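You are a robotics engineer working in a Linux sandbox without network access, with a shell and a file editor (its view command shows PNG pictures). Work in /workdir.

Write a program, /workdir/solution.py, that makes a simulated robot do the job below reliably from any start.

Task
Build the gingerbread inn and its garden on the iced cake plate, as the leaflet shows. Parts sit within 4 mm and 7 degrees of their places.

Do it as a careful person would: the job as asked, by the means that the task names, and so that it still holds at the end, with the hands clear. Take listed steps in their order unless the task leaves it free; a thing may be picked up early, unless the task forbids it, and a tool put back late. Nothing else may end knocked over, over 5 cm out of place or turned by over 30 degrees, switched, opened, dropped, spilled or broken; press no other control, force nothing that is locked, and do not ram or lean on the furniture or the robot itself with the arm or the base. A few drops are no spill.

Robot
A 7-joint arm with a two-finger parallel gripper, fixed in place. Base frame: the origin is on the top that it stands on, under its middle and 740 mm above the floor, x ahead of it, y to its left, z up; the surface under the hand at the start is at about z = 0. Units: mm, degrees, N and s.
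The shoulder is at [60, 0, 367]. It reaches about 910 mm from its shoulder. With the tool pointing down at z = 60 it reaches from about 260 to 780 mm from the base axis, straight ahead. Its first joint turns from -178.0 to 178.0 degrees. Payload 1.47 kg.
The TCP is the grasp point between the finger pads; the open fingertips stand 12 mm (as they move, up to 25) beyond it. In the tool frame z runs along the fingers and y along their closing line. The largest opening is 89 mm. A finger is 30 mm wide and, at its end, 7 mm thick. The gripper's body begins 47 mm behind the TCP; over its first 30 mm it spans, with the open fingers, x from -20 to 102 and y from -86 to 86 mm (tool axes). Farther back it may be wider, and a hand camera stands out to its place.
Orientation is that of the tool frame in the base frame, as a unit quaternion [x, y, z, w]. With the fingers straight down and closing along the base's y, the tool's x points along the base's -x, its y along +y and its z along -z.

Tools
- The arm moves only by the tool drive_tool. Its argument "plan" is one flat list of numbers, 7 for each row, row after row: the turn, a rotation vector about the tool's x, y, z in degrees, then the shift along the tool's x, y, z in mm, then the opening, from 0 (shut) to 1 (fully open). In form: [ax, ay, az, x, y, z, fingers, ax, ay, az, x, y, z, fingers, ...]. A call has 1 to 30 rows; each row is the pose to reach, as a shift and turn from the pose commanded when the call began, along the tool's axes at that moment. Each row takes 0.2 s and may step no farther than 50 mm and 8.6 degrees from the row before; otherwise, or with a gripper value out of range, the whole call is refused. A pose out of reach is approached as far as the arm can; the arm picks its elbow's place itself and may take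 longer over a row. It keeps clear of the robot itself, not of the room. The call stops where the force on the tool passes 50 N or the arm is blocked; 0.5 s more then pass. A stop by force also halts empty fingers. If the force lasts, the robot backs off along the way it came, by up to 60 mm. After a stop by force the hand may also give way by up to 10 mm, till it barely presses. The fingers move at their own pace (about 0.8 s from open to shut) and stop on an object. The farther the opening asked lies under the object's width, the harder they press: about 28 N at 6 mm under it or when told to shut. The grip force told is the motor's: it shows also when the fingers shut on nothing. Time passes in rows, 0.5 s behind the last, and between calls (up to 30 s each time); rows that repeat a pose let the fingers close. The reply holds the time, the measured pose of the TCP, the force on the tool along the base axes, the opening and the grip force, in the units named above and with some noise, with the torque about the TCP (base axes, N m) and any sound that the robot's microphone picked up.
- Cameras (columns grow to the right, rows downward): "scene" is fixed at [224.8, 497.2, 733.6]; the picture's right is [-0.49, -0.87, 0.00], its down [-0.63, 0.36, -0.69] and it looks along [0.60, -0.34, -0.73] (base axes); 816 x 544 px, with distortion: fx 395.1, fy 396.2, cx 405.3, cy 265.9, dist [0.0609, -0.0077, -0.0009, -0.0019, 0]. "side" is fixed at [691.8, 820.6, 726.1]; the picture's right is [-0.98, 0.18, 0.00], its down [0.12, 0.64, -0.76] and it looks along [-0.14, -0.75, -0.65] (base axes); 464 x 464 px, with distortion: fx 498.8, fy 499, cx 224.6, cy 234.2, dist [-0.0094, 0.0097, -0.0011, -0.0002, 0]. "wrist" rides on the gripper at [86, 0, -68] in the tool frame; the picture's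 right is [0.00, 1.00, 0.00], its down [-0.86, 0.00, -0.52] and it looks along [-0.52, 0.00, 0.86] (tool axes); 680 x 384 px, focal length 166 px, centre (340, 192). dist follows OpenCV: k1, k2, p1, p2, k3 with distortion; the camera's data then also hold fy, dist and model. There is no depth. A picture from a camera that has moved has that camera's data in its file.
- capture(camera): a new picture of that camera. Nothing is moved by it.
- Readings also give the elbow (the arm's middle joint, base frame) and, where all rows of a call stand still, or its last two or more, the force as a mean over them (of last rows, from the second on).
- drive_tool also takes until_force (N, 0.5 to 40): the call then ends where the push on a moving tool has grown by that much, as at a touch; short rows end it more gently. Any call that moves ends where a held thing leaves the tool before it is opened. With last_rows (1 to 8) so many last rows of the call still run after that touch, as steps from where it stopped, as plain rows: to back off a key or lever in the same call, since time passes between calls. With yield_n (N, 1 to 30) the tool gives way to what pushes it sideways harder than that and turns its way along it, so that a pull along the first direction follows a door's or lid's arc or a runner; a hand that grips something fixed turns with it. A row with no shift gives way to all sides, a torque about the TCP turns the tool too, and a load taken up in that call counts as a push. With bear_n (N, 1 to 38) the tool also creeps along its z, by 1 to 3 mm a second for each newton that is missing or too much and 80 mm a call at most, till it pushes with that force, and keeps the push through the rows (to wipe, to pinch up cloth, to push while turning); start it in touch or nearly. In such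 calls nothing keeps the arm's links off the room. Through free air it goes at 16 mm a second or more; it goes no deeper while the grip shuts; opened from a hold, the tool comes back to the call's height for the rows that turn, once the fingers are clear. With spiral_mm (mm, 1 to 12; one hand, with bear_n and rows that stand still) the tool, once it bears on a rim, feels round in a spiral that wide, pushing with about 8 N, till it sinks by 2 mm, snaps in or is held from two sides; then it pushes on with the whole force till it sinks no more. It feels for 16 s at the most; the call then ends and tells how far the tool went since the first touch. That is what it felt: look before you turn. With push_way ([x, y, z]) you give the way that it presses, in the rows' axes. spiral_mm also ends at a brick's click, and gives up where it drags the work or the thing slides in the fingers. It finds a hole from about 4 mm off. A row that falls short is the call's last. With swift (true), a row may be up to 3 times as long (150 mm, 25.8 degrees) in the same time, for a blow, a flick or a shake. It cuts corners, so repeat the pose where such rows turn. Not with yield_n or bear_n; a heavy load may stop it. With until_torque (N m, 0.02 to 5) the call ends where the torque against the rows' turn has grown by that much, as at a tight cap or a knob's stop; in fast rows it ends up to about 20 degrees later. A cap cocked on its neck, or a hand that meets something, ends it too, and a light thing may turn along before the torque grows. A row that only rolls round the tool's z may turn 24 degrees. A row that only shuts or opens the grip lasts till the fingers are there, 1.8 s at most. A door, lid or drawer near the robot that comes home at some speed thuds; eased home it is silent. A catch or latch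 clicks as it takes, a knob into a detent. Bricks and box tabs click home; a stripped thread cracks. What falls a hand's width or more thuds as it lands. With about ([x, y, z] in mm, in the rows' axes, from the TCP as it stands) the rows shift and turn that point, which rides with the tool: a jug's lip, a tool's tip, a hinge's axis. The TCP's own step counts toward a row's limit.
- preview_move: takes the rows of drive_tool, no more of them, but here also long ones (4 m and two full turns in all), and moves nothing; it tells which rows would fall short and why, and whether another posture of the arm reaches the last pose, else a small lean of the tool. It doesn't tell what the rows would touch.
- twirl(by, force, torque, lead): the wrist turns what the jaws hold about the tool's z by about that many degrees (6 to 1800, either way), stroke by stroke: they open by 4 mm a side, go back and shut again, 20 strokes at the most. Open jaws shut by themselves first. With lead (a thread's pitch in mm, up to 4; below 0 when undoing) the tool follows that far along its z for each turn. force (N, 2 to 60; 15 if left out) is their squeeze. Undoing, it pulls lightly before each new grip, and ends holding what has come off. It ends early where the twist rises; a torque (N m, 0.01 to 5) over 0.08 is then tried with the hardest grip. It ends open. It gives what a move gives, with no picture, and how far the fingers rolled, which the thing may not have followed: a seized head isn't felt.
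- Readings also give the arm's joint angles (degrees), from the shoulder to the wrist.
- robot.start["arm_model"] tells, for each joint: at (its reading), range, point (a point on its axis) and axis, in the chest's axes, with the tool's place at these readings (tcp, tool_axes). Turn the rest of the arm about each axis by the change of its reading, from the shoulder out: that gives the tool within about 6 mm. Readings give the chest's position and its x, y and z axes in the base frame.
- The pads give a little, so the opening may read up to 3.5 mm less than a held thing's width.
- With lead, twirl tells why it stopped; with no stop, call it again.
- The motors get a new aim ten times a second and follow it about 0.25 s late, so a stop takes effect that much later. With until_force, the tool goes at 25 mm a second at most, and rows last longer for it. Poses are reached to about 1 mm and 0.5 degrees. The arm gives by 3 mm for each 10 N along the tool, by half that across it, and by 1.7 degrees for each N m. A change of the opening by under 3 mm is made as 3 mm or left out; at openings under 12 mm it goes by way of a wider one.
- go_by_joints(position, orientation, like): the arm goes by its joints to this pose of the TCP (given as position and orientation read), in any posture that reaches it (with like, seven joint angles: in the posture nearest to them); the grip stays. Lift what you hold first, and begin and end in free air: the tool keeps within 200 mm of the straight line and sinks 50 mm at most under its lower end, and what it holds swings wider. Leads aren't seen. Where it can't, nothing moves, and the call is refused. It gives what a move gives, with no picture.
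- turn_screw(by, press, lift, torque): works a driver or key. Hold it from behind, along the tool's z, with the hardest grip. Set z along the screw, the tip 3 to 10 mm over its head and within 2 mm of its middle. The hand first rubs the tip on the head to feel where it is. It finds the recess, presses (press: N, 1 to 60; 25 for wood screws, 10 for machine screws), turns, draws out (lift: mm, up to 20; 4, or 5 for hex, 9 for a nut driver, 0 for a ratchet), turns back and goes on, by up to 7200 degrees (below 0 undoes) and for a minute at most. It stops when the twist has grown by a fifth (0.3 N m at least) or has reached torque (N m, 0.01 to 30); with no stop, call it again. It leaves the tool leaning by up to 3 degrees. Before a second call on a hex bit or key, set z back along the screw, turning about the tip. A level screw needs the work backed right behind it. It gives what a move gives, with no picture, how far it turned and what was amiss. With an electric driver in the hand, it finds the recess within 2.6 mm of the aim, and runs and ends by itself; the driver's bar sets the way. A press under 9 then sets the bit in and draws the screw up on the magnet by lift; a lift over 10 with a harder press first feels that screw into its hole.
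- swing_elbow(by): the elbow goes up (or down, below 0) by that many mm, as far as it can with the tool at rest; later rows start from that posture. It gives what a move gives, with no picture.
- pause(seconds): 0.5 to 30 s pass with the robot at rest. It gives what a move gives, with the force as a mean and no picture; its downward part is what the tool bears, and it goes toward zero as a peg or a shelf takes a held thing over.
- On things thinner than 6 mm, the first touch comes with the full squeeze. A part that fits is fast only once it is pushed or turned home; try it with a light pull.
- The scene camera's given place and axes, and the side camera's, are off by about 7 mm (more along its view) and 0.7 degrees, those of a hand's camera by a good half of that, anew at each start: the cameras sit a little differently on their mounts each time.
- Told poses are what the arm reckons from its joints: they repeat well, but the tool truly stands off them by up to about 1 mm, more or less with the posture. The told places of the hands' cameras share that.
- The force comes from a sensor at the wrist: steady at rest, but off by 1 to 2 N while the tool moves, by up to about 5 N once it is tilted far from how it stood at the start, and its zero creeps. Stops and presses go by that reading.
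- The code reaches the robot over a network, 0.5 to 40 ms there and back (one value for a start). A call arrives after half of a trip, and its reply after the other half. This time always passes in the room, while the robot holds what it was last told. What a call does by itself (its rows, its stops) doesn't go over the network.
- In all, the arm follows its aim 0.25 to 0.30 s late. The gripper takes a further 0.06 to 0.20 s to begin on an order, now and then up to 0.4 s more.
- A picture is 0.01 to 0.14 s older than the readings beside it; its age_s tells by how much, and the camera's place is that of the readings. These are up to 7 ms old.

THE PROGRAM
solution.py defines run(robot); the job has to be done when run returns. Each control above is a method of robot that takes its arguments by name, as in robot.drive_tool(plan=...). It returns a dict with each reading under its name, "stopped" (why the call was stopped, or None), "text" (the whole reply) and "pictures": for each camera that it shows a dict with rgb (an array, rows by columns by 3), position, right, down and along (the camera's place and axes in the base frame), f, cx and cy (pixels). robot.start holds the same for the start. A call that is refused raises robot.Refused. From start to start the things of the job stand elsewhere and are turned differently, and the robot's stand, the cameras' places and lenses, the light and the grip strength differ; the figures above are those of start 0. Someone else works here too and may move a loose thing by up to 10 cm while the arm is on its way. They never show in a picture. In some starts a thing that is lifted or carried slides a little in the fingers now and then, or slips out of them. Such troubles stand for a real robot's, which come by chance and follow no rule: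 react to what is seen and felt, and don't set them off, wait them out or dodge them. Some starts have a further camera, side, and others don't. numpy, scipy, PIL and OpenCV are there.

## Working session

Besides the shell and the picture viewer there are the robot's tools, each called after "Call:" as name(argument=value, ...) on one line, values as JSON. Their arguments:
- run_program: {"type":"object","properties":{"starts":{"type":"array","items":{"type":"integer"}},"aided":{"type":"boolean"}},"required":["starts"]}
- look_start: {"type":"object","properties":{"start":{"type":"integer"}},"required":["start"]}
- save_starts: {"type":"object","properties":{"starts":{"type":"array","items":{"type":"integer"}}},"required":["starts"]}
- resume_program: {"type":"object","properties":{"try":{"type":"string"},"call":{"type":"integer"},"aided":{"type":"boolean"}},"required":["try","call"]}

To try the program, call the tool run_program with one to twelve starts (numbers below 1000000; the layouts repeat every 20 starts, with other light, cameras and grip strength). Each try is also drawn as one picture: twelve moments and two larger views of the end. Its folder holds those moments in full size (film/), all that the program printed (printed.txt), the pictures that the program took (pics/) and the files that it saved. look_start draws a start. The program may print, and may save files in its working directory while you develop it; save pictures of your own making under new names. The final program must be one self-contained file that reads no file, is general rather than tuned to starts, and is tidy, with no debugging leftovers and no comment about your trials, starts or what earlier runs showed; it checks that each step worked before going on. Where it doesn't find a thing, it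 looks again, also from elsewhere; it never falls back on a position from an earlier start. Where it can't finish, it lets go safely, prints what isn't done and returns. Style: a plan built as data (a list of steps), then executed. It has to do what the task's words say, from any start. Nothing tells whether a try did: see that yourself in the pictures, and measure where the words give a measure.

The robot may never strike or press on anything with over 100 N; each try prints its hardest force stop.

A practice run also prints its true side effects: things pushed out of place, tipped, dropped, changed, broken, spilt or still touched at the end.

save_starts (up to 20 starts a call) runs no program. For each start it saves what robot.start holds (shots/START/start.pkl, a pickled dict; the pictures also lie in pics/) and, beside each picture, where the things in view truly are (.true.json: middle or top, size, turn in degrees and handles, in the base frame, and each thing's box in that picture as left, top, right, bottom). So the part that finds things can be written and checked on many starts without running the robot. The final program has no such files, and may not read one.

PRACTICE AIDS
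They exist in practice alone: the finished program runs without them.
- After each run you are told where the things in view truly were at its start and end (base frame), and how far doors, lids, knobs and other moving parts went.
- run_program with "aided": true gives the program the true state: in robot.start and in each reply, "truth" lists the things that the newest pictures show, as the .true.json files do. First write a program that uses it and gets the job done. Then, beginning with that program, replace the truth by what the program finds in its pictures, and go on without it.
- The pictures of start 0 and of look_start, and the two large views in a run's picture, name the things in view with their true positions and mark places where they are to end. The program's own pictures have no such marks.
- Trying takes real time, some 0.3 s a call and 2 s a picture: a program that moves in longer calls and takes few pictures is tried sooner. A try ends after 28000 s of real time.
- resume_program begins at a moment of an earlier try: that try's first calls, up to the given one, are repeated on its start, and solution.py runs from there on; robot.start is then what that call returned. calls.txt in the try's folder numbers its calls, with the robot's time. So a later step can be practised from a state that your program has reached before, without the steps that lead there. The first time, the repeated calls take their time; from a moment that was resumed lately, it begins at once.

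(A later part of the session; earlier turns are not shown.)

```bash
cd /workdir; cat src/a_geo.py src/b_kit.py
```

```text
import collections
import functools
import itertools

import cv2
import numpy as np
from scipy.spatial.transform import Rotation

# ---------------------------------------------------------------- poses

inv = np.linalg.inv
norm = np.linalg.norm
UP = np.array([0.0, 0.0, 1.0])


def shift(x=0.0, y=0.0, z=0.0):
    T = np.eye(4)
    T[:3, 3] = x, y, z
    return T


def turn(axis, degrees):
    i, j = {"x": (1, 2), "y": (2, 0), "z": (0, 1)}[axis]
    c, s = np.cos(np.radians(degrees)), np.sin(np.radians(degrees))
    T = np.eye(4)
    T[i, i], T[i, j], T[j, i], T[j, j] = c, -s, s, c
    return T


def from_six(v):
    """Pose from a rotation vector in degrees and a shift."""
    T = shift(*v[3:6])
    T[:3, :3] = cv2.Rodrigues(np.radians(np.asarray(v[:3], float)))[0]
    return T


def to_six(T):
    return np.r_[np.degrees(Rotation.from_matrix(T[:3, :3]).as_rotvec()), T[:3, 3]]


def apply(T, points):
    return np.asarray(points, float) @ T[:3, :3].T + T[:3, 3]


def apart(A, B):
    """Distance (mm) and angle (degrees) between two poses."""
    v = to_six(inv(A) @ B)
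    return norm(v[3:]), norm(v[:3])


def blend(A, B, share):
    return A @ from_six(to_six(inv(A) @ B) * share)


def heading(v):
    return np.degrees(np.arctan2(v[1], v[0]))


def tilt(T):
    return np.degrees(np.arccos(np.clip(T[2, 2], -1, 1)))


# ---------------------------------------------------------------- solids


class Shape:
    """A closed solid with flat faces, wound anticlockwise as seen from outside."""

    def __init__(self, points, faces):
        self.points = np.array(points, float)
        self.faces = [np.array(f) for f in faces]
        normals = [np.cross(p, np.roll(p, -1, 0)).sum(0) for p in (self.points[f] for f in self.faces)]
        self.normals = np.array([n / max(norm(n), 1e-9) for n in normals])
        self.anchors = np.array([self.points[f[0]] for f in self.faces])
        owner = {(f[i - 1], f[i]): k for k, f in enumerate(self.faces) for i in range(len(f))}
        self.edges = np.array([(a, b, k, owner[b, a]) for (a, b), k in owner.items() if a < b])
        self.creased = (self.normals[self.edges[:, 2]] * self.normals[self.edges[:, 3]]).sum(1) < 0.85


def slab(outline, y0, y1):
    """An outline in x and z, drawn out from y0 to y1."""
    o = np.array(outline, float)
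    if (o[:, 0] * np.roll(o[:, 1], -1) - o[:, 1] * np.roll(o[:, 0], -1)).sum() < 0:
        o = o[::-1]
    n = len(o)
    points = [(x, y, z) for y in (y0, y1) for x, z in o]
    sides = [(i, n + i, n + (i + 1) % n, (i + 1) % n) for i in range(n)]
    return Shape(points, [range(n), range(2 * n - 1, n - 1, -1)] + sides)


def box(x0, x1, y0, y1, z0, z1):
    return slab([(x0, z0), (x1, z0), (x1, z1), (x0, z1)], y0, y1)


def lathe(profile, n=20):
    """A profile of radii and heights, turned about z."""
    a = np.arange(n) * 2 * np.pi / n
    points = [(r * np.cos(t), r * np.sin(t), z) for r, z in profile for t in a]
    last = (len(profile) - 1) * n
    sides = [(k + i, k + (i + 1) % n, k + n + (i + 1) % n, k + n + i) for k in range(0, last, n) for i in range(n)]
    return Shape(points, [range(n - 1, -1, -1), range(last, last + n)] + sides)


def mirrored(half):
    return list(half) + [(-x, z) for x, z in reversed(half) if x > 0]


class Frame:
    """A pose that may ride on another one."""

    def __init__(self, local, parent=None):
        self.local, self.parent = local, parent

    @property
    def pose(self):
        return self.local if self.parent is None else self.parent.pose @ self.local

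    def put(self, pose, parent):
        self.local, self.parent = inv(parent.pose) @ pose, parent


class Body(Frame):
    """A solid at a pose, and what it is made of."""

    def __init__(self, name, shape, stuff, parent, local=np.eye(4)):
        super().__init__(local, parent)
        self.name, self.shape, self.stuff = name, shape, stuff


# ---------------------------------------------------------------- the kit
# The work frame lies on the table under the middle of the serving board's plate: x along the board
# from the house panels to the firs, y toward the leaflet, z up. A part's own frame has its origin
# under the middle of its foot, z up and y through its thickness.

BOARD_TOP, ICING_TOP = 14.0, 30.0
FIR_SIDE = [(30, 0), (30, 11), (18.4, 30.5), (24.5, 30.5), (13.6, 53.5), (18.7, 53.5), (10.4, 76)]
OUTLINES = {
    "wall": mirrored([(65, 0), (65, 60), (51.5, 60), (50, 57), (50, 29.5), (40, 29.5), (40, 57), (38.5, 60)]),
    "gable": mirrored([(48.5, 0), (50, 3), (50, 30.5), (60, 30.5), (60, 3), (61.5, 0), (75, 0), (75, 48.3),
                       (88.8, 64.5), (82.2, 70), (75.2, 61.4), (0, 125)]),
    "roof": mirrored([(62.5, 0), (62.5, 96)]),
    "split fir": mirrored(FIR_SIDE + [(6.5, 76), (5, 73), (5, 37.5)]),
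    "pointed fir": mirrored([(5, 38), (5, 3), (6.5, 0)] + FIR_SIDE + [(0, 92)]),
    "fence": mirrored([(40, 0), (40, 28), (32, 36), (24, 28), (16, 36), (8, 28), (0, 36)]),
    "sign": mirrored([(12, 0), (12, 11), (5.2, 21.5), (5.2, 35.5), (21, 35.5), (21, 61)]),
}
PROFILES = {
    "gumdrop": [(9, 0), (9, 11), (8.1, 15.4), (5.8, 19), (2.7, 20.9)],
    "stick": [(4.5, 0), (4.5, 60)],
    "ridge": [(5, -57), (5, 57)],
}
SHAPES = {kind: slab(outline, -4, 4) for kind, outline in OUTLINES.items()}
SHAPES.update({kind: lathe(profile) for kind, profile in PROFILES.items()})
SHAPES["ridge"] = Shape(apply(turn("y", 90), SHAPES["ridge"].points), SHAPES["ridge"].faces)
WIDTHS = dict(dict.fromkeys(OUTLINES, 8.0), gumdrop=18.0, stick=9.0, ridge=10.0)
ROUND = ("gumdrop", "stick")

# What the kit holds: kind, stuff, half the length of its holder on the board, and the holders' places.
CONTENTS = [
    ("wall", "biscuit", 30, [(-280, -166), (-280, -114)]),
    ("roof", "biscuit", 30, [(-280, -62), (-280, -10)]),
    ("gable", "biscuit", 30, [(-280, 42), (-280, 94)]),
    ("split fir", "fir", 20, [(225, 42), (325, 42)]),
    ("pointed fir", "fir", 25, [(225, 94), (325, 94)]),
    ("fence", "biscuit", 30, [(235, -62), (235, -10)]),
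    ("sign", "biscuit", 12, [(335, -24)]),
    ("stick", "mint", 0, [(85, -170), (140, -170)]),
    ("ridge", "mint", 0, [(285, -155)]),
    ("gumdrop", "yellow", 0, [(-135, -170)]),
    ("gumdrop", "orange", 0, [(-80, -170)]),
    ("gumdrop", "red", 0, [(-25, -170)]),
    ("gumdrop", "purple", 0, [(30, -170)]),
]

HOUSE_Y, EAVE_X, EAVE_Z, PITCH, RIDGE_Z = 35.5, 75.2, 91.4, 40.2, 158.7


def on_plate(x, y, yaw=0.0):
    return shift(x, y, ICING_TOP) @ turn("z", yaw)


def on_slope(side):
    """Where a roof lies on the gables, its foot against their lips."""
    return (shift(0, HOUSE_Y, 0) @ turn("z", 90 - 90 * side) @ shift(EAVE_X, 0, EAVE_Z)
            @ turn("y", PITCH - 90) @ shift(4, 0, 0) @ turn("z", 90))


# The leaflet's steps in their order: number, kind, stuff and the places on the plate.
LEAFLET = [
    (2, "wall", "biscuit", [on_plate(55, HOUSE_Y, 90), on_plate(-55, HOUSE_Y, 90)]),
    (3, "gable", "biscuit", [on_plate(0, HOUSE_Y + 45), on_plate(0, HOUSE_Y - 45)]),
    (4, "roof", "biscuit", [on_slope(1), on_slope(-1)]),
    (5, "ridge", "mint", [shift(0, HOUSE_Y, RIDGE_Z) @ turn("z", 90)]),
    (6, "split fir", "fir", [on_plate(-122, 45.5, 90), on_plate(122, 45.5, 90)]),
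    (7, "pointed fir", "fir", [on_plate(-122, 45.5), on_plate(122, 45.5)]),
    (8, "gumdrop", "orange", [on_plate(85, -57.5)]),
    (8, "gumdrop", "purple", [on_plate(35, -57.5)]),
    (8, "gumdrop", "yellow", [on_plate(-35, -57.5)]),
    (8, "gumdrop", "red", [on_plate(-85, -57.5)]),
    (9, "sign", "biscuit", [on_plate(128, -39.5)]),
    (10, "fence", "biscuit", [on_plate(-95, -95.5), on_plate(95, -95.5)]),
    (11, "stick", "mint", [on_plate(-28, -95.5), on_plate(28, -95.5)]),
]


def plate_solids(plate):
    """The plate with its path and the icing rails, stops and rings that take the parts."""
    solids = [Body("drum", box(-160, 160, -112, 112, BOARD_TOP, 28), "other", plate),
              Body("plate", box(-159, 159, -111, 111, 28, ICING_TOP), "icing", plate),
              Body("path", box(-13, 13, -111, -15.6, ICING_TOP, ICING_TOP + 0.3), "path", plate)]

    def rails(T, gap, thick, high, start, end):
        shape = slab([(gap, 0), (gap + thick, 0), (gap + thick, high), (gap + 2, high), (gap, high - 2.8)], start, end)
        solids.extend(Body("rail", shape, "icing", plate, T @ turn("z", a)) for a in (0, 180))

    def seat(T, spans, half):
        for start, end in spans:
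            rails(T @ turn("z", 90), 4.7, 5.3, 8.7, start, end)
        rails(T, half + 1.1, 4.6, 7.7, -5.7, 5.7)

    ring = lathe([(13.4, 0), (13.4, 5), (11.1, 5), (9.6, 3), (9.6, 0.1)])
    socket = lathe([(9.6, 0), (9.6, 13.2), (7.2, 13.2), (5, 9.2), (5, 0.1)])
    for _, kind, _, places in LEAFLET:
        for T in places:
            if kind in ("gumdrop", "stick"):
                solids.append(Body("rail", ring if kind == "gumdrop" else socket, "icing", plate, T))
            spans = {"wall": [(-32.5, 32.5)], "split fir": [(12.4, 27.7), (-27.7, -12.4)],
                     "fence": [(-29.7, 29.7)], "sign": [(-9.8, 9.8)]}.get(kind)
            if spans:
                seat(T, spans, max(x for x, z in OUTLINES[kind] if z == 0))
    return solids


def board_solids(board):
    """The table, the board and the holders on it."""
    solids = [Body("table", box(-430, 430, -235, 135, -5, 0), "wood", board),
              Body("board", box(-390, 390, -210, 119.5, 0, BOARD_TOP), "board", board)]
    for kind, _, half, places in CONTENTS:
        for x, y in places:
            T = shift(x, y, BOARD_TOP)
            shapes = []
            if half:
                shapes = [box(-half, half, 6, 10.7, 0, 12), box(-half, half, -10.7, -6, 0, 12)]
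            elif kind == "stick":
                shapes = [lathe([(9.5, 0), (9.5, 12)])]
            elif kind == "ridge":
                shapes = [box(a - 4, a + 4, b, b + 5, 0, 16) for a in (-35, 35) for b in (-10.5, 5.5)]
            solids += [Body("holder", shape, "board", board, T) for shape in shapes]
    return solids


class Part(Body):
    """A piece of the kit. It rides on the board, the hand or the plate; home is where the kit keeps it."""

    def __init__(self, kind, stuff, board, home):
        super().__init__(stuff + " gumdrop" if kind == "gumdrop" else kind, SHAPES[kind], stuff, board, home)
        self.kind, self.home, self.width = kind, home, WIDTHS[kind]
        self.middle = (self.shape.points.min(0) + self.shape.points.max(0)) / 2


def kit_parts(board):
    return [Part(kind, stuff, board, shift(x, y, 29.5 if kind == "ridge" else BOARD_TOP))
            for kind, stuff, _, places in CONTENTS for x, y in places]


# ---------------------------------------------------------------- the hand

OPEN = 88.9
MOUNT = shift(85.92, -0.44, -68.35) @ turn("y", -31.14) @ turn("z", 90)


def fingertip(opening):
    """How far the fingertips stand beyond the TCP; they swing on links."""
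    return np.sqrt(55.0 ** 2 - (opening / 2 - 10) ** 2) - 30.3


def hand_boxes(opening, shut=OPEN):
    """The hand as boxes in the tool frame: x, y and z limits, and the room that each should keep. They take in
    what the pads sweep as they close from the opening to shut."""
    y, tip = opening / 2, fingertip(opening)
    finger = [(-15, 15, min(y, shut / 2), y + 6.3, tip - 40, tip, 1.0), (-10, 10, y, y + 12.4, tip - 40, tip - 12, 1.5),
              (-15, 15, y, y + 17, tip - 54, tip - 39, 3.0), (-13, 13, y, y + 32, tip - 70, tip - 52, 3.0),
              (-13, 13, y, y + 45, tip - 75, tip - 57, 2.0)]
    boxes = finger + [(x0, x1, -y1, -y0, z0, z1, room) for x0, x1, y0, y1, z0, z1, room in finger]
    return np.array(boxes + [(-20, 20, -62, 62, -80, -45, 5), (-40, 40, -62, 62, -150, -77, 6),
                             (20, 104, -23, 23, -105, -52, 6), (-48, 48, -48, 48, -290, -150, 12)], float)


def hand_solids(hand, opening):
    """The hand as its own camera sees it."""
    y, tip = opening / 2, fingertip(opening)
    shapes = [("finger", box(-15, 15, y, y + 6, tip - 38, tip)), ("other", box(-10, 10, y + 3, y + 13.5, tip - 40, tip - 10.5)),
              ("other", box(-16, 17, y - 0.5, y + 45, -70, tip - 36))]
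    return ([Body("hand", shape, stuff, hand, turn("z", a)) for a in (0, 180) for stuff, shape in shapes]
            + [Body("hand", box(-20, 17, -80, 80, -80, -41), "other", hand)])
```

```bash
cd /workdir; cat src/c_vis.py
```

```text
# ---------------------------------------------------------------- pictures

# Each stuff's colour as log(red / green), log(blue / green) and a scaled log of its brightness.
COLOURS = {
    "board": (-0.25, -0.09, 0.0), "icing": (0.02, -0.06, 0.2), "wood": (0.24, -0.4, 0.11),
    "path": (0.31, -0.45, 0.08), "biscuit": (0.55, -0.55, -0.17), "fir": (-0.44, -0.66, -0.2),
    "mint": (0.06, -0.1, 0.18), "red": (1.2, -0.17, -0.06), "yellow": (0.28, -1.45, -0.02),
    "purple": (0.58, 0.62, -0.01), "orange": (0.7, -0.95, -0.02), "finger": (0.02, -0.06, -0.45),
    "stripe": (0.55, -0.15, 0.05), "other": (0.1, -0.15, 0.2),
}
TRIMS = {"biscuit": "icing", "fir": "icing", "mint": "stripe"}
STUFFS = list(COLOURS)
PALETTE = np.array([COLOURS[s] for s in STUFFS])


def tints(rgb):
    log = np.log(np.maximum(rgb, 0) + 8.0)
    return np.stack([log[..., 0] - log[..., 1], log[..., 2] - log[..., 1], 0.1 * log.sum(-1) - 1.4], -1)


class View:
    """A picture with its camera. A hand camera sits on a mount, which rides on the tool as it then stood."""

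    def __init__(self, picture, mount=None, opening=OPEN):
        self.rgb = np.asarray(picture["rgb"], np.float32)[..., :3]
        self.size = self.rgb.shape[1::-1]
        self.focal = np.array([picture["f"], picture.get("fy", picture["f"])], float)
        self.centre = np.array([picture["cx"], picture["cy"]], float) - 0.5
        self.dist = np.array(picture["dist"], float) if picture.get("dist") is not None else None
        told = shift(*picture["position"])
        told[:3, :3] = Rotation.from_matrix(np.array([picture[k] for k in ("right", "down", "along")]).T).as_matrix()
        self.carrier = Frame(told @ inv(MOUNT) if mount else told)
        self.mount = mount or Frame(np.eye(4))
        self.hand = hand_solids(self.carrier, opening) if mount else []
        grid = np.dstack(np.meshgrid(np.arange(self.size[0]), np.arange(self.size[1]))).astype(np.float32)
        self.rays = ((grid - self.centre) / self.focal).astype(np.float32)
        if self.dist is not None:
            goal = self.rays.copy()
            for _ in range(6):
                self.rays += goal - self.bend(self.rays)

    @property
    def pose(self):
        """The camera's frame: right, down and along."""
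        return self.carrier.pose @ self.mount.pose

    def bend(self, q):
        k1, k2, p1, p2, k3 = self.dist
        x, y = q[..., 0], q[..., 1]
        r2 = np.minimum(x * x + y * y, 2.5)
        gain = 1 + r2 * (k1 + r2 * (k2 + r2 * k3))
        return np.stack([x * gain + 2 * p1 * x * y + p2 * (r2 + 2 * x * x),
                         y * gain + p1 * (r2 + 2 * y * y) + 2 * p2 * x * y], -1)

    def pixels(self, points):
        """Pixels of points given in the camera's frame."""
        q = points[..., :2] / np.maximum(points[..., 2:], 1e-3)
        return (q if self.dist is None else self.bend(q)) * self.focal + self.centre

    def project(self, points):
        return self.pixels(apply(inv(self.pose), points))

    def inside(self, uv, margin=1):
        return ((uv >= margin) & (uv <= np.array(self.size) - 1 - margin)).all(-1)

    def sample(self, uv, image=None):
        flat = uv.reshape(-1, uv.shape[-2], 2).astype(np.float32)
        image = self.rgb if image is None else image
        out = cv2.remap(image, flat, None, cv2.INTER_LINEAR, borderMode=cv2.BORDER_REPLICATE)
        return out.reshape(uv.shape[:-1] + image.shape[2:])

    def clip(self, polygon):
        """The part of a polygon (camera's frame) that lies in the picture's pyramid."""
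        wide, high = 1.05 * np.array(self.size) / 2 / self.focal + 0.05
        for plane in ((1, 0, wide), (-1, 0, wide), (0, 1, high), (0, -1, high)):
            side = polygon @ plane
            if (side > 0).all():
                continue
            kept = []
            for i in range(len(polygon)):
                if side[i - 1] * side[i] < 0:
                    kept.append(polygon[i - 1] + (polygon[i] - polygon[i - 1]) * side[i - 1] / (side[i - 1] - side[i]))
                if side[i] > 0:
                    kept.append(polygon[i])
            if len(kept) < 3:
                return None
            polygon = np.array(kept)
        return polygon

    def draw(self, bodies):
        """For each pixel the number of the body that shows there (or -1), and 1 / depth."""
        label = np.full(self.size[::-1], -1, np.int16)
        near = np.zeros(self.size[::-1], np.float32)
        back = inv(self.pose)
        for number, body in enumerate(bodies):
            T, shape = back @ body.pose, body.shape
            points = apply(T, shape.points)
            uv = self.pixels(points)
            seen = self.inside(uv, -10) & (points[:, 2] > 1)
            if not seen.any() and (points[:, 2].max() < 1 or np.ptp(shape.points, axis=0).max() < 70):
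                continue
            normals = shape.normals @ T[:3, :3].T
            reach = (normals * apply(T, shape.anchors)).sum(1)
            for k in np.flatnonzero(reach < -1e-3):
                face = shape.faces[k]
                corners = uv[face]
                if not seen[face].all() or (self.dist is not None and np.ptp(corners, axis=0).max() > 120):
                    polygon = self.clip(points[face])
                    if polygon is None:
                        continue
                    polygon = np.linspace(polygon, np.roll(polygon, -1, 0), 6, False, axis=1).reshape(-1, 3)
                    corners = self.pixels(polygon)
                x0, y0 = np.maximum(corners.min(0).astype(int), 0)
                x1, y1 = np.minimum(corners.max(0).astype(int) + 2, self.size)
                if x1 <= x0 or y1 <= y0:
                    continue
                mask = np.zeros((y1 - y0, x1 - x0), np.uint8)
                cv2.fillPoly(mask, [np.rint((corners - (x0, y0)) * 16).astype(np.int32)], 1, cv2.LINE_8, 4)
                n = normals[k] / reach[k]
                depth = np.minimum(self.rays[y0:y1, x0:x1] @ n[:2].astype(np.float32) + n[2],
                                   1 / max(points[face, 2].min(), 1))
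                front = (mask > 0) & (depth > near[y0:y1, x0:x1])
                near[y0:y1, x0:x1][front] = depth[front]
                label[y0:y1, x0:x1][front] = number
        return label, near


def lookup(image, uv):
    x = np.clip(np.rint(uv[..., 0]).astype(int), 0, image.shape[1] - 1)
    y = np.clip(np.rint(uv[..., 1]).astype(int), 0, image.shape[0] - 1)
    return image[y, x]


class Edges:
    """Points on a body's visible edges in one view, each with the edge that the picture shows near it."""

    def __init__(self, view, bodies, number, drawn, reach, creases=False, spacing=3.0):
        self.view, self.body = view, bodies[number]
        self.expected = 0
        if self.lay_out(bodies, number, drawn, creases, spacing):
            self.search(reach)
        else:
            self.points, self.seen, self.out, self.plain = np.zeros((0, 3)), np.zeros((0, 2)), np.zeros((0, 2)), np.zeros(0, bool)

    def lay_out(self, bodies, number, drawn, creases, spacing):
        view, shape = self.view, self.body.shape
        label, near = drawn
        T = inv(view.pose) @ self.body.pose
        eye = inv(T)[:3, 3]
        facing = (shape.normals * (eye - shape.anchors)).sum(1) > 0
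        left, right = facing[shape.edges[:, 2]], facing[shape.edges[:, 3]]
        chosen = (left != right) | (left & right & shape.creased & creases)
        edges, rim, left = shape.edges[chosen], (left != right)[chosen], left[chosen]
        ends = np.where(left[:, None], edges[:, :2], edges[:, 1::-1])
        a, b = shape.points[ends[:, 0]], shape.points[ends[:, 1]]
        pa, pb = apply(T, a), apply(T, b)
        length = np.minimum(norm(view.pixels(pa) - view.pixels(pb), axis=1), 500)
        counts = (length / spacing + 0.7).astype(int)
        which = np.repeat(np.arange(len(edges)), counts)
        if not len(which):
            return False
        share = (np.arange(len(which)) - (np.cumsum(counts) - counts)[which] + 0.5) / counts[which]
        seen = pa[which] + (pb - pa)[which] * share[:, None]
        uv = view.pixels(seen)
        along = view.pixels(seen + 1e-3 * (pb - pa)[which]) - uv
        along /= np.maximum(norm(along, axis=1), 1e-9)[:, None]
        out = np.c_[-along[:, 1], along[:, 0]]
        keep = view.inside(uv, 5) & (seen[:, 2] > 15)
        keep &= (lookup(label, uv - 1.5 * out) == number) & (lookup(label, uv - 0.4 * out) == number)
        beyond = lookup(label, uv + 2 * out)
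        farthest = np.minimum(lookup(near, uv + 1.5 * out), lookup(near, uv))
        keep &= farthest * (0.975 * seen[:, 2] - 1) < 1
        stuffs = np.array([STUFFS.index(b.stuff) for b in bodies] + [-1])
        keep &= (stuffs[beyond] == stuffs[lookup(label, uv + 3.2 * out)]) & (beyond >= 0)
        keep &= stuffs[beyond] != STUFFS.index("other")
        self.step = PALETTE[stuffs[beyond]] - PALETTE[stuffs[number]]
        self.plain = norm(self.step, axis=1) < 0.2
        keep &= np.where(self.plain, creases, rim[which])
        self.points = (a[which] + (b - a)[which] * share[:, None])[keep]
        self.uv, self.out, self.step, self.plain = uv[keep], out[keep], self.step[keep], self.plain[keep]
        self.expected = int((~self.plain).sum())
        return keep.any()

    def search(self, reach):
        """Finds the colour step by its hue, then places it to a fraction of a pixel by its steepest rise."""
        view, rows = self.view, np.arange(len(self.points))
        along = self.out[:, ::-1] * (1, -1)

        def profiles(middle, offsets):
            line = middle[:, None] + offsets[:, None] * self.out[:, None]
            return sum(view.sample(line + k * along[:, None]) for k in (-1, 0, 1)) / 3

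        offsets = np.arange(-reach - 1.5, reach + 1.6, 0.5)
        tint = tints(profiles(self.uv, offsets))
        change = tint[:, 6:] - tint[:, :-6]
        size = np.maximum(norm(self.step, axis=1), 0.2)[:, None]
        rise = (change * self.step[:, None]).sum(-1) / size
        astray = np.sqrt(np.maximum((change ** 2).sum(-1) - rise ** 2, 0))
        score = (np.minimum(rise, 1.3 * size) - 0.4 * astray) / size
        best = np.argmax(score * (1 - 0.3 * (offsets[3:-3] / reach) ** 2), 1)
        found = self.plain | (score[rows, best] > 0.3)
        middle = self.uv + np.where(self.plain, 0, offsets[3:-3][best])[:, None] * self.out

        offsets = np.arange(-2.5, 2.51, 0.25)
        line = profiles(middle, offsets)
        contrast = line[:, -4:].mean(1) - line[:, :4].mean(1)
        size = np.maximum(norm(contrast, axis=1), 1e-6)
        level = (line * contrast[:, None]).sum(-1) / size[:, None]
        slope = level[:, 4:] - level[:, :-4]
        peak = 2 + np.argmax(slope[:, 2:-2], 1)
        top = slope[rows, peak]
        weight = np.maximum(slope - 0.4 * top[:, None], 0) * (abs(np.arange(slope.shape[1]) - peak[:, None]) <= 4)
        place = (weight * offsets[2:-2]).sum(1) / np.maximum(weight.sum(1), 1e-6)
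        found &= top > np.where(self.plain, 9, 5)
        self.seen = (middle + place[:, None] * self.out)[found]
        for name in ("points", "out", "plain"):
            setattr(self, name, getattr(self, name)[found])


class Marks:
    """The edge points of several bodies in one view, taken together in the frame that they ride on."""

    def __init__(self, view, frame, edges):
        self.view, self.frame = view, frame
        self.points = np.vstack([apply(inv(frame.pose) @ e.body.pose, e.points) for e in edges])
        self.seen, self.out, self.plain = (np.concatenate([getattr(e, k) for e in edges]) for k in ("seen", "out", "plain"))
        self.expected = sum(e.expected for e in edges)

    def misfit(self):
        """Pixels from each edge point to the edge seen."""
        uv = self.view.pixels(apply(inv(self.view.pose) @ self.frame.pose, self.points))
        return ((uv - self.seen) * self.out).sum(1)

    def hits(self):
        return int((abs(self.misfit()[~self.plain]) < 1.2).sum())


def solve(misfit, spread, start, tolerance, rounds=3):
    """Robust least squares. misfit(x) is in pixels; spread is how far each x is expected to lie from 0."""
    x = np.array(start, float)
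    for _ in range(rounds):
        r = misfit(x)
        J = np.array([(misfit(x + 1e-3 * e) - r) / 1e-3 for e in np.eye(len(x))]).T
        dx = np.zeros(len(x))
        for _ in range(8):
            w = 1 / (1 + ((r + J @ dx) / tolerance) ** 2) ** 2 / (1.5 * tolerance) ** 2
            H = J.T @ (J * w[:, None]) + np.diag(spread ** -2)
            dx = -np.linalg.solve(H, J.T @ (w * r) + x / spread ** 2)
        x += dx
        if abs(dx).max() < 0.05:
            break
    return x


def adjust(views, bodies, loose, reaches):
    """Moves the loose frames, each within its six spreads, till the bodies on them cover their edges in the
    views. reaches are the search widths of the rounds, in pixels. Gives each frame's edge points found
    and expected."""
    frames, spread = list(loose), np.concatenate(list(loose.values())).astype(float)
    starts = [f.local for f in frames]

    def settle(x):
        for n, frame in enumerate(frames):
            frame.local = starts[n] @ from_six(x[6 * n:6 * n + 6])

    def misfit(x):
        settle(x)
        return np.concatenate([m.misfit() for m in marks] + [np.zeros(1)])

    x = np.zeros(len(spread))
    for reach in reaches:
        marks = []
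        for view in views:
            shown = bodies + view.hand
            drawn = view.draw(shown)
            found = collections.defaultdict(list)
            for number in np.unique(drawn[0][drawn[0] >= 0]):
                body = shown[number]
                alone = body in loose or (isinstance(body, Part) and body.local is not body.home)
                frame = body if alone else body.parent
                if frame in loose and body.name not in ("table", "hand") and body.stuff != "other":
                    found[frame].append(Edges(view, shown, number, drawn, reach, creases=reach <= 2))
            marks += [Marks(view, frame, edges) for frame, edges in found.items()]
        x = solve(misfit, spread, x, max(0.7, reach / 3))
        settle(x)
    return {f: (sum(m.hits() for m in marks if m.frame is f), sum(m.expected for m in marks if m.frame is f))
            for f in frames}


def map_of(views, grid, mark):
    """Lays the views over a grid of points; mark turns tints into values. Gives their mean and where it holds."""
    total, count = 0.0, 0.0
    for view in views:
        points = apply(inv(view.pose), grid)
        uv = view.pixels(points)
        seen = view.inside(uv) & (points[..., 2] > 0.3 * norm(points, axis=-1))
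        if view.hand:
            seen &= lookup(view.draw(view.hand)[0], uv) < 0
        total = total + mark(tints(view.sample(uv, cv2.GaussianBlur(view.rgb, (0, 0), 1.0)))) * seen
        count = count + seen
    return (total / np.maximum(count, 1)).astype(np.float32), count > 0


def best_match(values, corner, step, pattern, radius, yaws):
    """Slides and turns pattern(x, y) over a map. Gives the best score (1 at most) and the pose in the plane."""
    half = int(radius / step) + 1
    x, y = np.meshgrid(*[np.arange(-half, half + 1) * step] * 2)
    padded = cv2.copyMakeBorder(values, half, half, half, half, cv2.BORDER_CONSTANT)
    best = (-np.inf, None)
    for yaw in yaws:
        c, s = np.cos(np.radians(yaw)), np.sin(np.radians(yaw))
        template = pattern(c * x + s * y, c * y - s * x).astype(np.float32)
        _, score, _, (i, j) = cv2.minMaxLoc(cv2.matchTemplate(padded, template, cv2.TM_CCORR))
        if score / abs(template).sum() > best[0]:
            best = (score / abs(template).sum(), shift(corner[0] + i * step, corner[1] + j * step) @ turn("z", yaw))
    return best


def find_board(views):
    """The teal board with the white plate in it, anywhere on the table: a score and its pose."""
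    step = 6.0
    x, y = np.meshgrid(np.arange(-500, 1100, step), np.arange(-1000, 1000, step))

    def teal(tint):
        return np.where(abs(tint[..., 1]) < 0.4, np.clip(-8 * tint[..., 0] - 0.8, -1, 1), -1)

    def pattern(x, y):
        def on(x1, y0, y1):
            return (abs(x) < x1) & (y > y0) & (y < y1)
        return np.select([on(160, -112, 112), on(390, -210, 119.5), on(430, -250, 160)], [-1, 1, -1], 0)

    values = map_of(views, np.dstack([x, y, np.full(x.shape, BOARD_TOP + 4)]), teal)[0]
    yaw = heading(best_match(values, (x.min(), y.min()), step, pattern, 500, range(0, 360, 6))[1][:, 0])
    return best_match(values, (x.min(), y.min()), step, pattern, 500, yaw + np.arange(-5, 5.1, 1))
```

```bash
cd /workdir; cat src/d_plan.py src/d_seek.py
```

```text
# ---------------------------------------------------------------- reach, room and grips

SHOULDER = np.array([60.0, 0.0, 367.0])
ARM_SPAN, ARM_FOLDED, WRIST_BACK, WRIST_SIDE = 648.8, 122.0, 246.8, 76.0
DOWN = turn("y", 180)

# How much of a part the pads must cover, and how much is enough, in square mm.
PAD_AREAS = {"gumdrop": (35, 70), "stick": (90, 200), "ridge": (45, 60), "split fir": (180, 400),
             "pointed fir": (85, 300), "sign": (250, 700), "fence": (260, 530)}


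@functools.cache
def cloud(shape):
    """Points strewn over a solid's surface."""
    step = 3.0 if np.ptp(shape.points, axis=0).max() < 200 else 8.0
    points = [np.linspace(shape.points[a], shape.points[b], 2 + int(norm(shape.points[a] - shape.points[b]) / step))
              for a, b in shape.edges[:, :2]]
    for face, n in zip(shape.faces, shape.normals):
        corners = shape.points[face]
        u = np.cross(n, np.eye(3)[np.argmin(abs(n))])
        axes = np.array([u, np.cross(n, u)]) / norm(u)
        flat = (corners - corners[0]) @ axes.T / step
        low = np.floor(flat.min(0))
        if np.ptp(flat, axis=0).min() > 2.5:
            mask = np.zeros((np.ceil(flat.max(0)) - low + 1).astype(int)[::-1], np.uint8)
            cv2.fillPoly(mask, [np.rint((flat - low) * 16).astype(np.int32)], 1, cv2.LINE_8, 4)
            inner = np.argwhere(cv2.erode(mask, np.ones((3, 3)), borderValue=0))[:, ::-1]
            points.append(corners[0] + (inner + low) * step @ axes)
    return thinned(np.vstack(points), 1.5)


def thinned(points, step):
    return points[np.unique(np.rint(points / step), axis=0, return_index=True)[1]]


def clouds(bodies):
    return np.vstack([apply(b.pose, cloud(b.shape)) for b in bodies if b.name != "table"])


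def room_left(tool, boxes, points, most):
    """By how much boxes in the tool frame keep more than their due room from the points (below 0: too near)."""
    p = tool[:3, :3].T.astype(np.float32) @ points - (tool[:3, 3] @ tool[:3, :3]).astype(np.float32)[:, None]
    low, high, due = boxes[:, 0:6:2, None], boxes[:, 1:6:2, None], boxes[:, 6]
    reach = (due + most)[:, None, None]
    outer = np.float32(low - reach), np.float32(high + reach)
    p = p.compress(((p > outer[0].min(0)) & (p < outer[1].max(0))).all(0), 1)
    which, close = np.nonzero(((p > outer[0]) & (p < outer[1])).all(1))
    gaps = np.maximum(low[which, :, 0] - p.T[close], p.T[close] - high[which, :, 0])
    return (norm(np.maximum(gaps, 0), axis=1) + np.minimum(gaps.max(1), 0) - due[which]).min(initial=most)


def nearby(points, tool, radius=330.0):
    """The points round a pose, as columns."""
    return np.ascontiguousarray(points[norm(points - tool[:3, 3], axis=1) < radius].T, np.float32)


def outward(position, axis):
    """The way from the shoulder to the wrist: its part along the tool's axis and its part across."""
    way = position - WRIST_BACK * axis - SHOULDER
    along = (way * axis).sum(-1)
    return along, way - along[..., None] * axis


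def stretch_left(tool):
    along, across = outward(tool[..., :3, 3], tool[..., :3, 2])
    return ARM_SPAN - np.hypot(along, norm(across, axis=-1) - WRIST_SIDE)


def reach_left(tool):
    """How far a pose, or each of a stack, lies inside the arm's reach."""
    across = outward(tool[..., :3, 3], tool[..., :3, 2])[1]
    radius = norm((tool[..., :3, 3] - SHOULDER)[..., :2], axis=-1)
    stretch = stretch_left(tool)
    return np.min([stretch, ARM_SPAN - ARM_FOLDED - stretch, norm(across, axis=-1) - 120, radius - 150], 0)


def roll_of(tool):
    """The last joint's angle with the elbow up: 0 where the camera is on the far side."""
    across = outward(tool[..., :3, 3], tool[..., :3, 2])[1]
    return np.degrees(np.arctan2(-(across * tool[..., :3, 1]).sum(-1), (across * tool[..., :3, 0]).sum(-1)))


def posed(position, axis, roll):
    axis = axis / norm(axis)
    across = outward(position, axis)[1]
    T = shift(*position)
    T[:3, :3] = np.c_[across, np.cross(axis, across), axis * norm(across)] / norm(across)
    return T @ turn("z", roll)


def straight(A, B):
    """Poses from A to B, close together, on the straight way that never takes the last joint through its limit."""
    (mm, degrees), rolls = apart(A, B), (roll_of(A), roll_of(B))
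    count = 2 + int(max(mm / 20, degrees / 7, np.ptp(rolls) / 7))
    return [posed(T[:3, 3], T[:3, 2], roll) for T, roll in zip(np.linspace(A, B, count), np.linspace(*rolls, count))]


def within(tool, spare):
    """The pose drawn in toward the shoulder, or pushed out, as far as the arm needs."""
    way = (tool[:3, 3] - SHOULDER) * (1, 1, 0)
    for _ in range(150):
        if reach_left(tool) >= spare:
            break
        tool = shift(*(-2 if stretch_left(tool) < spare else 2) * way / norm(way)) @ tool
    return tool


def strain(tools):
    """A cost for a row of poses near the arm's limits; infinite beyond them."""
    spare, roll = reach_left(tools).min(0), abs(roll_of(tools)).max(0)
    cost = np.maximum(0, 30 - spare) ** 2 / 40 + np.maximum(0, roll - 115) ** 2 / 100
    steep = tools[0, ..., 2, 2]
    return np.where((spare < 4) | (roll > 155) | (steep > -0.35), np.inf, cost + 60 * np.maximum(0, steep + 0.7))


def silhouette(kind):
    """The part as the finger pads meet it: points 1.5 mm apart in its x and z."""
    outline = OUTLINES.get(kind) or {"gumdrop": mirrored([(9, 0), (9, 12)]), "stick": mirrored([(4.5, 0), (4.5, 60)]),
                                     "ridge": mirrored([(57, -1.5), (57, 1.5)])}[kind]
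    outline = np.array(outline, np.float32)
    grid = np.array([(x, z) for x in np.arange(-89.25, 90, 1.5) for z in np.arange(-0.75, 125, 1.5)])
    return grid[[cv2.pointPolygonTest(outline, (float(x), float(z)), False) > 0 for x, z in grid]]


def grip_at(kind, x, z, lean, flip):
    """The tool in the part's frame, with the middle of the fingertips at x, z."""
    return shift(x, 0, z) @ turn("y", lean) @ turn("z", 180 * flip) @ DOWN @ shift(0, 0, -fingertip(WIDTHS[kind]))


@functools.cache
def grips(kind):
    """Ways to hold a part by its faces: their costs and the tool's poses in the part's frame."""
    flesh = silhouette(kind)
    middle, half, top = flesh.mean(0), flesh[:, 0].max(), flesh[:, 1].max()
    least, enough = PAD_AREAS.get(kind, (300, 800))
    xs = {"gumdrop": np.arange(-9, 10, 3), "stick": np.arange(-9, 10, 3), "pointed fir": np.arange(-24, 25, 3)}
    zs = {"gumdrop": np.arange(6.5, 14, 1.0), "ridge": np.arange(-4, 4, 1.0), "pointed fir": np.arange(53.5, 85, 1.5)}
    xs, zs = xs.get(kind, np.arange(-60, 61, 6)), zs.get(kind, np.arange(top - 36, top - 6, 3.0))
    costs, poses = [], []
    for lean in range(-60, 61, 6):
        s, c = np.sin(np.radians(lean)), np.cos(np.radians(lean))
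        for x, z in itertools.product(xs[abs(xs) < half + 6], zs):
            across, depth = ((flesh - (x, z)) @ [[c, s], [-s, c]]).T
            touched = (abs(across) < 14.5) & (depth > 1) & (depth < 36)
            area = touched.sum() * 2.25
            if area < least or (depth[abs(across) < 22] > 44).any():
                continue
            cost = (abs(lean) / 4 + (lean / 16) ** 2 + abs(flesh[touched, 0].mean() - middle[0]) / 4
                    + abs(across[touched].mean()) / 3 + 25 * max(0, 1 - area / enough) + 4 * max(0, area / enough - 1.25))
            if kind == "ridge":
                cost += 0.7 * (15 * abs(s) - z)
            for flip in (0,) if kind in ROUND else (0, 1):
                costs.append(cost)
                poses.append(grip_at(kind, x, z, lean, flip))
    return np.array(costs), np.array(poses)


def spins(kind):
    """Turns after which a part looks the same."""
    return np.array([turn("z", a) for a in range(0, 360, 15 if kind in ROUND else 180)])


def raised(T, by):
    return shift(0, 0, by) @ T


def drawn_out(tool, by):
    """The tool moved as steeply up as it can go without pushing a pad against what is between them."""
    closing = tool[..., :3, 1]
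    way = UP - closing * closing[..., 2:]
    moved = tool.copy()
    moved[..., :3, 3] += by * way / np.maximum(norm(way, axis=-1, keepdims=True), 1e-6)
    return moved


def backed(T, by):
    return T @ shift(0, 0, -by)


def let_go_at(kind, place, grip, second):
    """Where a part is when the fingers open. A roof is let go with its top a little lifted, the second one
    by the finger's thickness; the long stick is let go just over its groove."""
    if kind == "roof" and tilt(place) > 10:
        inner = -4.0 * np.sign(place[2, 1])
        return place @ shift(0, inner, 0) @ turn("x", np.sign(inner) * (9.5 if second else 2.0)) @ shift(0, -inner, 0)
    if kind == "ridge":
        tip = fingertip(WIDTHS[kind])
        lowest = (place @ grip @ [(-15, 15), (0, 0), (tip, tip), (1, 1)])[..., 2, :].min(-1)
        return place + (place[2, 3] + 2.0 - lowest)[..., None, None] * (shift(0, 0, 1) - np.eye(4))
    return place


def openings(kind):
    """The fingers' opening for going over a part, and for letting go of it."""
    return WIDTHS[kind] + 14, WIDTHS[kind] + (5 if kind == "roof" else 7)


Grip = collections.namedtuple("Grip", "cost source place tool")


def choose_grip(kind, source, place, points, second=False):
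    """The best grip that takes a part from source to place, or None. Source and place come back turned as
    that grip needs them. The hand keeps off the points."""
    costs, tools = grips(kind)
    sources, places = source @ spins(kind), place @ spins(kind)
    picks = sources[:, None] @ tools
    drops = np.array([let_go_at(kind, T, tools, second) @ tools for T in places])
    picks = np.array([picks, drawn_out(picks, 25), drawn_out(picks, 70)])
    drops = np.array([drops, raised(drops, 25), raised(drops, 70), backed(drops, 30)])
    pick_strain, drop_strain = strain(picks), strain(drops)
    wide, ajar = (hand_boxes(opening, WIDTHS[kind]) for opening in openings(kind))
    before, after = nearby(points, source, 400), nearby(points, place, 400)

    def cheapest(strains, poses, limit, boxes, points):
        chosen = (limit, None)
        for spin in np.argsort(strains):
            if strains[spin] >= chosen[0]:
                break
            room = 3.0
            for T in poses[:, spin]:
                room = room_left(T, boxes, points, room) if room >= 0 else room
            if room >= 0 and strains[spin] + 3 - room < chosen[0]:
                chosen = (strains[spin] + 3 - room, spin)
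        return chosen

    best, limit = None, np.inf
    least = costs + pick_strain.min(0) + drop_strain.min(0)
    for n in np.argsort(least):
        if least[n] >= limit - 0.5:
            break
        drop_cost, drop = cheapest(drop_strain[:, n], drops[:, :, n], limit - costs[n] - pick_strain[:, n].min(), ajar, after)
        if drop is None:
            continue
        pick_cost, pick = cheapest(pick_strain[:, n], picks[:, :, n], limit - costs[n] - drop_cost, wide, before)
        if pick is not None:
            limit = costs[n] + pick_cost + drop_cost
            best = Grip(limit, sources[pick], places[drop], tools[n])
    return best


def surroundings(board):
    """Points for the table round the board, for where the leaflet may stand, and for the robot's own stand."""
    table = np.mgrid[-470:470:8, -290:130:8, 0:1].reshape(3, -1).T
    x, z = np.mgrid[-330:380:12, 0:272:10].reshape(2, -1)
    stand = np.mgrid[-120:190:12, -150:151:12, 100:101].reshape(3, -1).T
    return np.vstack([apply(board, table[(abs(table[:, 0]) > 390) | (table[:, 1] < -210)]),
                      apply(board, np.c_[x, 130 + 0.577 * z, z]), stand])


# ---------------------------------------------------------------- finding a part that has gone astray


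def likeness(tint, stuff):
    """1 where a tint is the stuff's, falling to 0. Light changes how rich a colour is more than its hue."""
    colour = PALETTE[STUFFS.index(stuff)]
    rich = norm(colour[:2])
    a, b = colour[:2] / rich
    axes = np.array([(a, b, 0), (-b, a, 0), (0, 0, 1)]).T / (0.07 + 0.17 * rich, 0.06 + 0.05 * rich, 0.15)
    return np.exp(-0.5 * (((tint - colour) @ axes) ** 2).sum(-1))


def expected_and_seen(view, bodies):
    """For each pixel the body and the stuff expected there, 1 / depth, and its tint without the colour cast."""
    shown = bodies + view.hand
    label, near = view.draw(shown)
    stuffs = np.array([STUFFS.index(b.stuff) for b in shown] + [STUFFS.index("other")])[label]
    tint = tints(cv2.GaussianBlur(view.rgb, (0, 0), 0.6))
    neutral = np.isin(stuffs, [STUFFS.index("board"), STUFFS.index("icing")])
    if neutral.sum() > 500:
        tint -= np.median(tint[neutral] - PALETTE[stuffs[neutral]], 0)
    return label, stuffs, near, tint


def presence(views, bodies):
    """For each part that the views should show well: how much of it has its colour (1 is all)."""
    sums = collections.defaultdict(lambda: np.zeros(2))
    for view in views:
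        label, _, _, tint = expected_and_seen(view, bodies)
        for number, body in enumerate(bodies):
            if isinstance(body, Part) and norm(body.pose[:3, 3] - view.pose[:3, 3]) < 280:
                stuff, share = ("stripe", 0.08) if body.stuff == "mint" else (body.stuff, 1.0)
                alike = likeness(tint[label == number], stuff) > 0.05
                sums[body] += alike.sum() / share, len(alike)
    return {part: alike / count for part, (alike, count) in sums.items() if count > 100}


@functools.cache
def skin(shape, count):
    """Points spread evenly over a solid, each with its normal as long as the area that it stands for."""
    rng, points, normals = np.random.default_rng(0), [], []
    areas = np.array([np.cross(p, np.roll(p, -1, 0)).sum(0) / 2 for p in (shape.points[f] for f in shape.faces)])
    for face, area in zip(shape.faces, areas):
        corners = shape.points[face]
        u = (corners[1] - corners[0]) / norm(corners[1] - corners[0])
        axes = np.array([u, np.cross(area, u) / norm(area)])
        flat = np.float32((corners - corners[0]) @ axes.T)
        wanted = max(1, round(count * norm(area) / norm(areas, axis=1).sum()))
        spots = flat.min(0) + np.ptp(flat, axis=0) * ((rng.random(2) + np.outer(range(20 * wanted), (0.7549, 0.5698))) % 1)
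        spots = spots[[cv2.pointPolygonTest(flat, tuple(spot), False) >= 0 for spot in spots]][:wanted]
        points.append(corners[0] + spots @ axes)
        normals += [area / wanted] * len(spots)
    return np.float32(np.vstack(points)), np.float32(normals)


class Traces:
    """How much each pixel of a view speaks for a part, rather than for what would show there without it."""

    def __init__(self, view, part, bodies):
        self.view, self.shape = view, part.shape
        _, stuffs, self.near, tint = expected_and_seen(view, [b for b in bodies if b is not part])

        def looks_like(stuff):
            if stuff == "other":
                return 0.4
            return np.maximum(likeness(tint, stuff), 0.25 * likeness(tint, TRIMS.get(stuff, stuff)))

        behind = np.max([looks_like(STUFFS[n]) * cv2.dilate(np.uint8(stuffs == n), np.ones((3, 3)))
                         for n in np.unique(stuffs)], 0)
        odds = (looks_like(part.stuff) + 0.03) / (behind + 0.03)
        self.image = cv2.GaussianBlur(np.float32(np.log(odds) / 3), (0, 0), 0.8)

    def at(self, seen):
        """The image's values at points in the camera's frame; 0 where they are hidden."""
        uv = self.view.pixels(seen)
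        shows = self.view.inside(uv) & (lookup(self.near, uv) * (seen[..., 2] - 2) < 1) & (seen[..., 2] > 30)
        return shows * lookup(self.image, uv)

    def total(self, poses, count):
        """For a stack of poses, the sum of the image over what would show of the part."""
        points, normals = skin(self.shape, count)
        T = np.float32(inv(self.view.pose) @ poses)
        turns, shifts = T[:, :3, :3], T[:, :3, 3]
        seen = (turns.reshape(-1, 3) @ points.T).reshape(len(T), 3, -1).transpose(0, 2, 1) + shifts[:, None]
        facing = -np.einsum("ni,nij->nj", shifts, turns) @ normals.T - (points * normals).sum(1)
        return (np.maximum(facing, 0) / np.maximum(norm(seen, axis=-1), 30) ** 3 * self.at(seen)).sum(1)


def jiggled(poses, middle, turns, shifts):
    """Poses turned about the part's middle and shifted, along the base's axes."""
    moved = poses.copy()
    moved[:, :3, :3] = Rotation.from_rotvec(turns, degrees=True).as_matrix() @ poses[:, :3, :3]
    moved[:, :3, 3] += (poses - moved)[:, :3, :3] @ middle + shifts
    return moved


def ground_under(points, board):
    """The height of the table, the board or the plate under each point."""
    x, y = np.moveaxis(apply(inv(board), points)[..., :2], -1, 0)
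    return np.select([(abs(x) < 157) & (abs(y) < 109), (abs(x) < 387) & (y > -207) & (y < 117)], [ICING_TOP, BOARD_TOP], 0)


def right_way_up(part):
    """The part's pose; where it looks the same turned over, the most upright of those poses."""
    turns = {"ridge": range(0, 360, 2), "stick": (0, 180), "roof": (0, 180)}.get(part.kind, (0,))
    return min((part.pose @ shift(*part.middle) @ turn("x", a) @ shift(*-part.middle) for a in turns), key=tilt)


def locate(views, part, bodies, board, rng):
    """The pose, standing or lying anyhow, at which the part best accounts for the views; None if they don't show it."""
    traces = [Traces(view, part, bodies) for view in views]
    grid = apply(board, np.mgrid[-440:440:5, -260:170:5, 4:170:5].reshape(3, -1).T)
    odds = np.maximum(sum(t.at(apply(inv(t.view.pose), grid)) for t in traces) - 1.1, 0) ** 2
    if not odds.any():
        return None
    size = np.ptp(part.shape.points, axis=0).max()

    def scores(poses, count):
        corners = part.shape.points @ poses[:, :3, :3].transpose(0, 2, 1) + poses[:, None, :3, 3]
        sunk = np.maximum((ground_under(corners, board) - corners[..., 2]).max(1) - 0.5, 0)
        score = sum(t.total(poses, count) for t in traces)
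        return score - 0.03 * sunk * abs(score)

    def climb(poses, freedom):
        for rounds, kept, tries, step, count in ((8, 120, 14, 0.14, 150), (14, 30, 24, 0.07, 300),
                                                 (20, 8, 40, 0.04, 600), (12, 2, 60, 0.015, 1500)):
            poses = poses[np.argsort(-scores(poses, count))[:kept]]
            for _ in range(rounds):
                moves = rng.normal(size=(kept * tries, 6)) * rng.random((kept * tries, 1)) * freedom * step
                moves[::tries] = 0
                poses = jiggled(np.repeat(poses, tries, 0), part.middle, moves[:, :3] * 170, moves[:, 3:] * (size / 2 + 15))
                poses = poses[np.arange(kept) * tries + scores(poses, count).reshape(kept, tries).argmax(1)]
        return max(zip(scores(poses, count), poses), key=lambda pair: pair[0])

    spots = grid[rng.choice(len(grid), 6000, p=odds / odds.sum())]
    upright = np.tile(np.eye(4), (len(spots), 1, 1))
    anyhow = jiggled(upright, part.middle, Rotation.random(len(spots), rng).as_rotvec(degrees=True), spots - part.middle)
    upright = jiggled(upright, part.middle, rng.random((len(spots), 1)) * 180 * UP, spots * (1, 1, 0) + part.home[2, 3] * UP)
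    free, standing = climb(np.vstack([anyhow, upright[:2000]]), 1), climb(upright[:1000], (0, 0, 1, 1, 1, 0))
    return standing[1] if standing[0] > 0.95 * free[0] else free[1]
```

```bash
cd /workdir; cat src/e_arm.py
```

```text
# ---------------------------------------------------------------- the arm


class Linkage:
    """Foresees the arm's postures: for each small step of the tool, the joints turn as little as they can."""

    def __init__(self, start):
        model, chest = start["arm_model"], shift(*start["chest position"])
        self.at, self.limits = np.array(model["at"]), np.transpose(model["range"])
        self.points, self.axes = apply(chest, model["point"]), np.array(model["axis"])
        self.tool = chest @ shift(*model["tcp"])
        self.tool[:3, :3] = np.transpose(model["tool_axes"])

    def toward(self, joints, goal):
        """The joints after one step toward the goal."""
        T, axes, points = np.eye(4), [], []
        for axis, point, angle in zip(self.axes, self.points, joints - self.at):
            axes.append(T[:3, :3] @ axis)
            points.append(apply(T, point))
            T = T @ from_six(np.r_[axis * angle, point]) @ shift(*-point)
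        T = T @ self.tool
        J = np.c_[axes, np.cross(axes, T[:3, 3] - points) / 300].T
        miss = np.r_[cv2.Rodrigues(goal[:3, :3] @ T[:3, :3].T)[0].ravel(), (goal - T)[:3, 3] / 300]
        step = np.degrees(J.T @ np.linalg.solve(J @ J.T + 1e-4 * np.eye(6), miss))
        return joints + step / max(1, abs(step).max() / 20)

    def twist(self, joints, poses):
        """A cost for going through the poses: for joints near their limits or racing, and for ending with the
        elbow aside or the wrist turned over."""
        path = [joints]
        for T in poses:
            path.append(self.toward(self.toward(path[-1], T), T))
        play = np.minimum(path - self.limits[0], self.limits[1] - path).min()
        race = abs(np.diff(path, axis=0)).max()
        return (max(0, 10 - play) ** 2 / 10 + max(0, race - 13) ** 2 / 20
                + (path[-1][2] / 20) ** 2 + max(0, abs(path[-1][4]) - 70) ** 2 / 100)


class Arm:
    """Moves and readings. Rows are reckoned from aim: where the tool stands, on average, for the pose last
    commanded. That takes out the arm's sag without chasing its scatter."""

    def __init__(self, robot):
        self.robot, self.hand, self.mount = robot, Frame(np.eye(4)), Frame(MOUNT)
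        self.linkage, self.opening = Linkage(robot.start), OPEN
        self.read(robot.start)
        self.aim = self.tool

    def read(self, reply):
        self.hand.local = shift(*reply["position"])
        self.hand.local[:3, :3] = Rotation.from_quat(reply["orientation"]).as_matrix()
        self.width, self.squeeze = reply["grip_width"], reply["gripper_force"]
        self.joints = np.array(reply["joint angles"], float)
        self.stopped = reply["stopped"] or ("out of reach" if "out of reach" in reply["text"] else None)

    @property
    def tool(self):
        return self.hand.local

    def over(self, goal):
        return self.tool[2, 3] - goal[2, 3]

    def drive(self, poses, **guard):
        """One row for each pose. True if the arm got through them."""
        for first in range(0, len(poses), 30):
            part = poses[first:first + 30]
            rows = [np.r_[to_six(inv(self.aim) @ T), self.opening / OPEN] for T in part]
            self.read(self.robot.drive_tool(plan=np.ravel(rows).tolist(), **guard))
            trust = 1.0 if self.stopped else 0.4 if apart(self.aim, part[-1])[0] < 100 else 0.7
            self.aim = blend(part[-1], self.tool, trust)
            if self.stopped:
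                return False
        return True

    def follow(self, legs, pace=36.0, rest=2, **guard):
        """Goes through each leg's poses at up to pace mm a row, gently at the legs' ends."""
        rows, last = [], self.aim
        for leg in legs:
            poses = [last] + list(leg)
            lengths = np.r_[0, np.cumsum([max(mm / pace, degrees / 7.0, 1e-6) for mm, degrees in map(apart, poses, poses[1:])])]
            steps = np.ones(max(1, int(np.ceil(lengths[-1] + (pace > 10)))))
            steps[[0, -1]] = 0.5 if pace > 10 else 1
            for at in np.cumsum(steps) / steps.sum() * lengths[-1]:
                n = min(np.searchsorted(lengths, at) - 1, len(poses) - 2)
                rows.append(blend(poses[n], poses[n + 1], (at - lengths[n]) / (lengths[n + 1] - lengths[n])))
            last = poses[-1]
        return self.drive(rows + [last] * rest, **guard)

    def move(self, goal, **how):
        return self.follow([[goal]], **how)

    def feel(self, goal, force, pace=2.0):
        """Creeps to the goal and stops at a touch. True if it got there."""
        return self.move(goal, pace=pace, rest=1, until_force=force)

    def settle(self):
        """Bears lightly down and gives way sideways, so that a chamfer can guide what the hand holds."""
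        for rows, give in ((8, {}), (10, {"yield_n": 1})):
            self.drive([self.aim] * rows, bear_n=3, push_way=(-self.aim[2, :3]).tolist(), **give)
            self.aim = self.tool

    def fingers(self, opening):
        self.opening = opening
        return self.drive([self.aim] * 3)

    def pinch(self, width):
        """A light hold on a brittle thing. The jaws press hard once they are told a millimetre under its width,
        so they are told less than that, and close anew till they come to rest with a small squeeze."""
        for _ in range(14):
            self.opening = width - 0.75
            self.drive([self.aim])
            if self.squeeze > 2.3:
                break
            self.opening = width + 6
            self.drive([self.aim])

    def look(self, camera="wrist"):
        picture = self.robot.capture(camera=camera)["pictures"][camera]
        if camera != "wrist":
            return View(picture)
        view = View(picture, self.mount, self.width)
        self.hand.local = view.carrier.local
        return view
```

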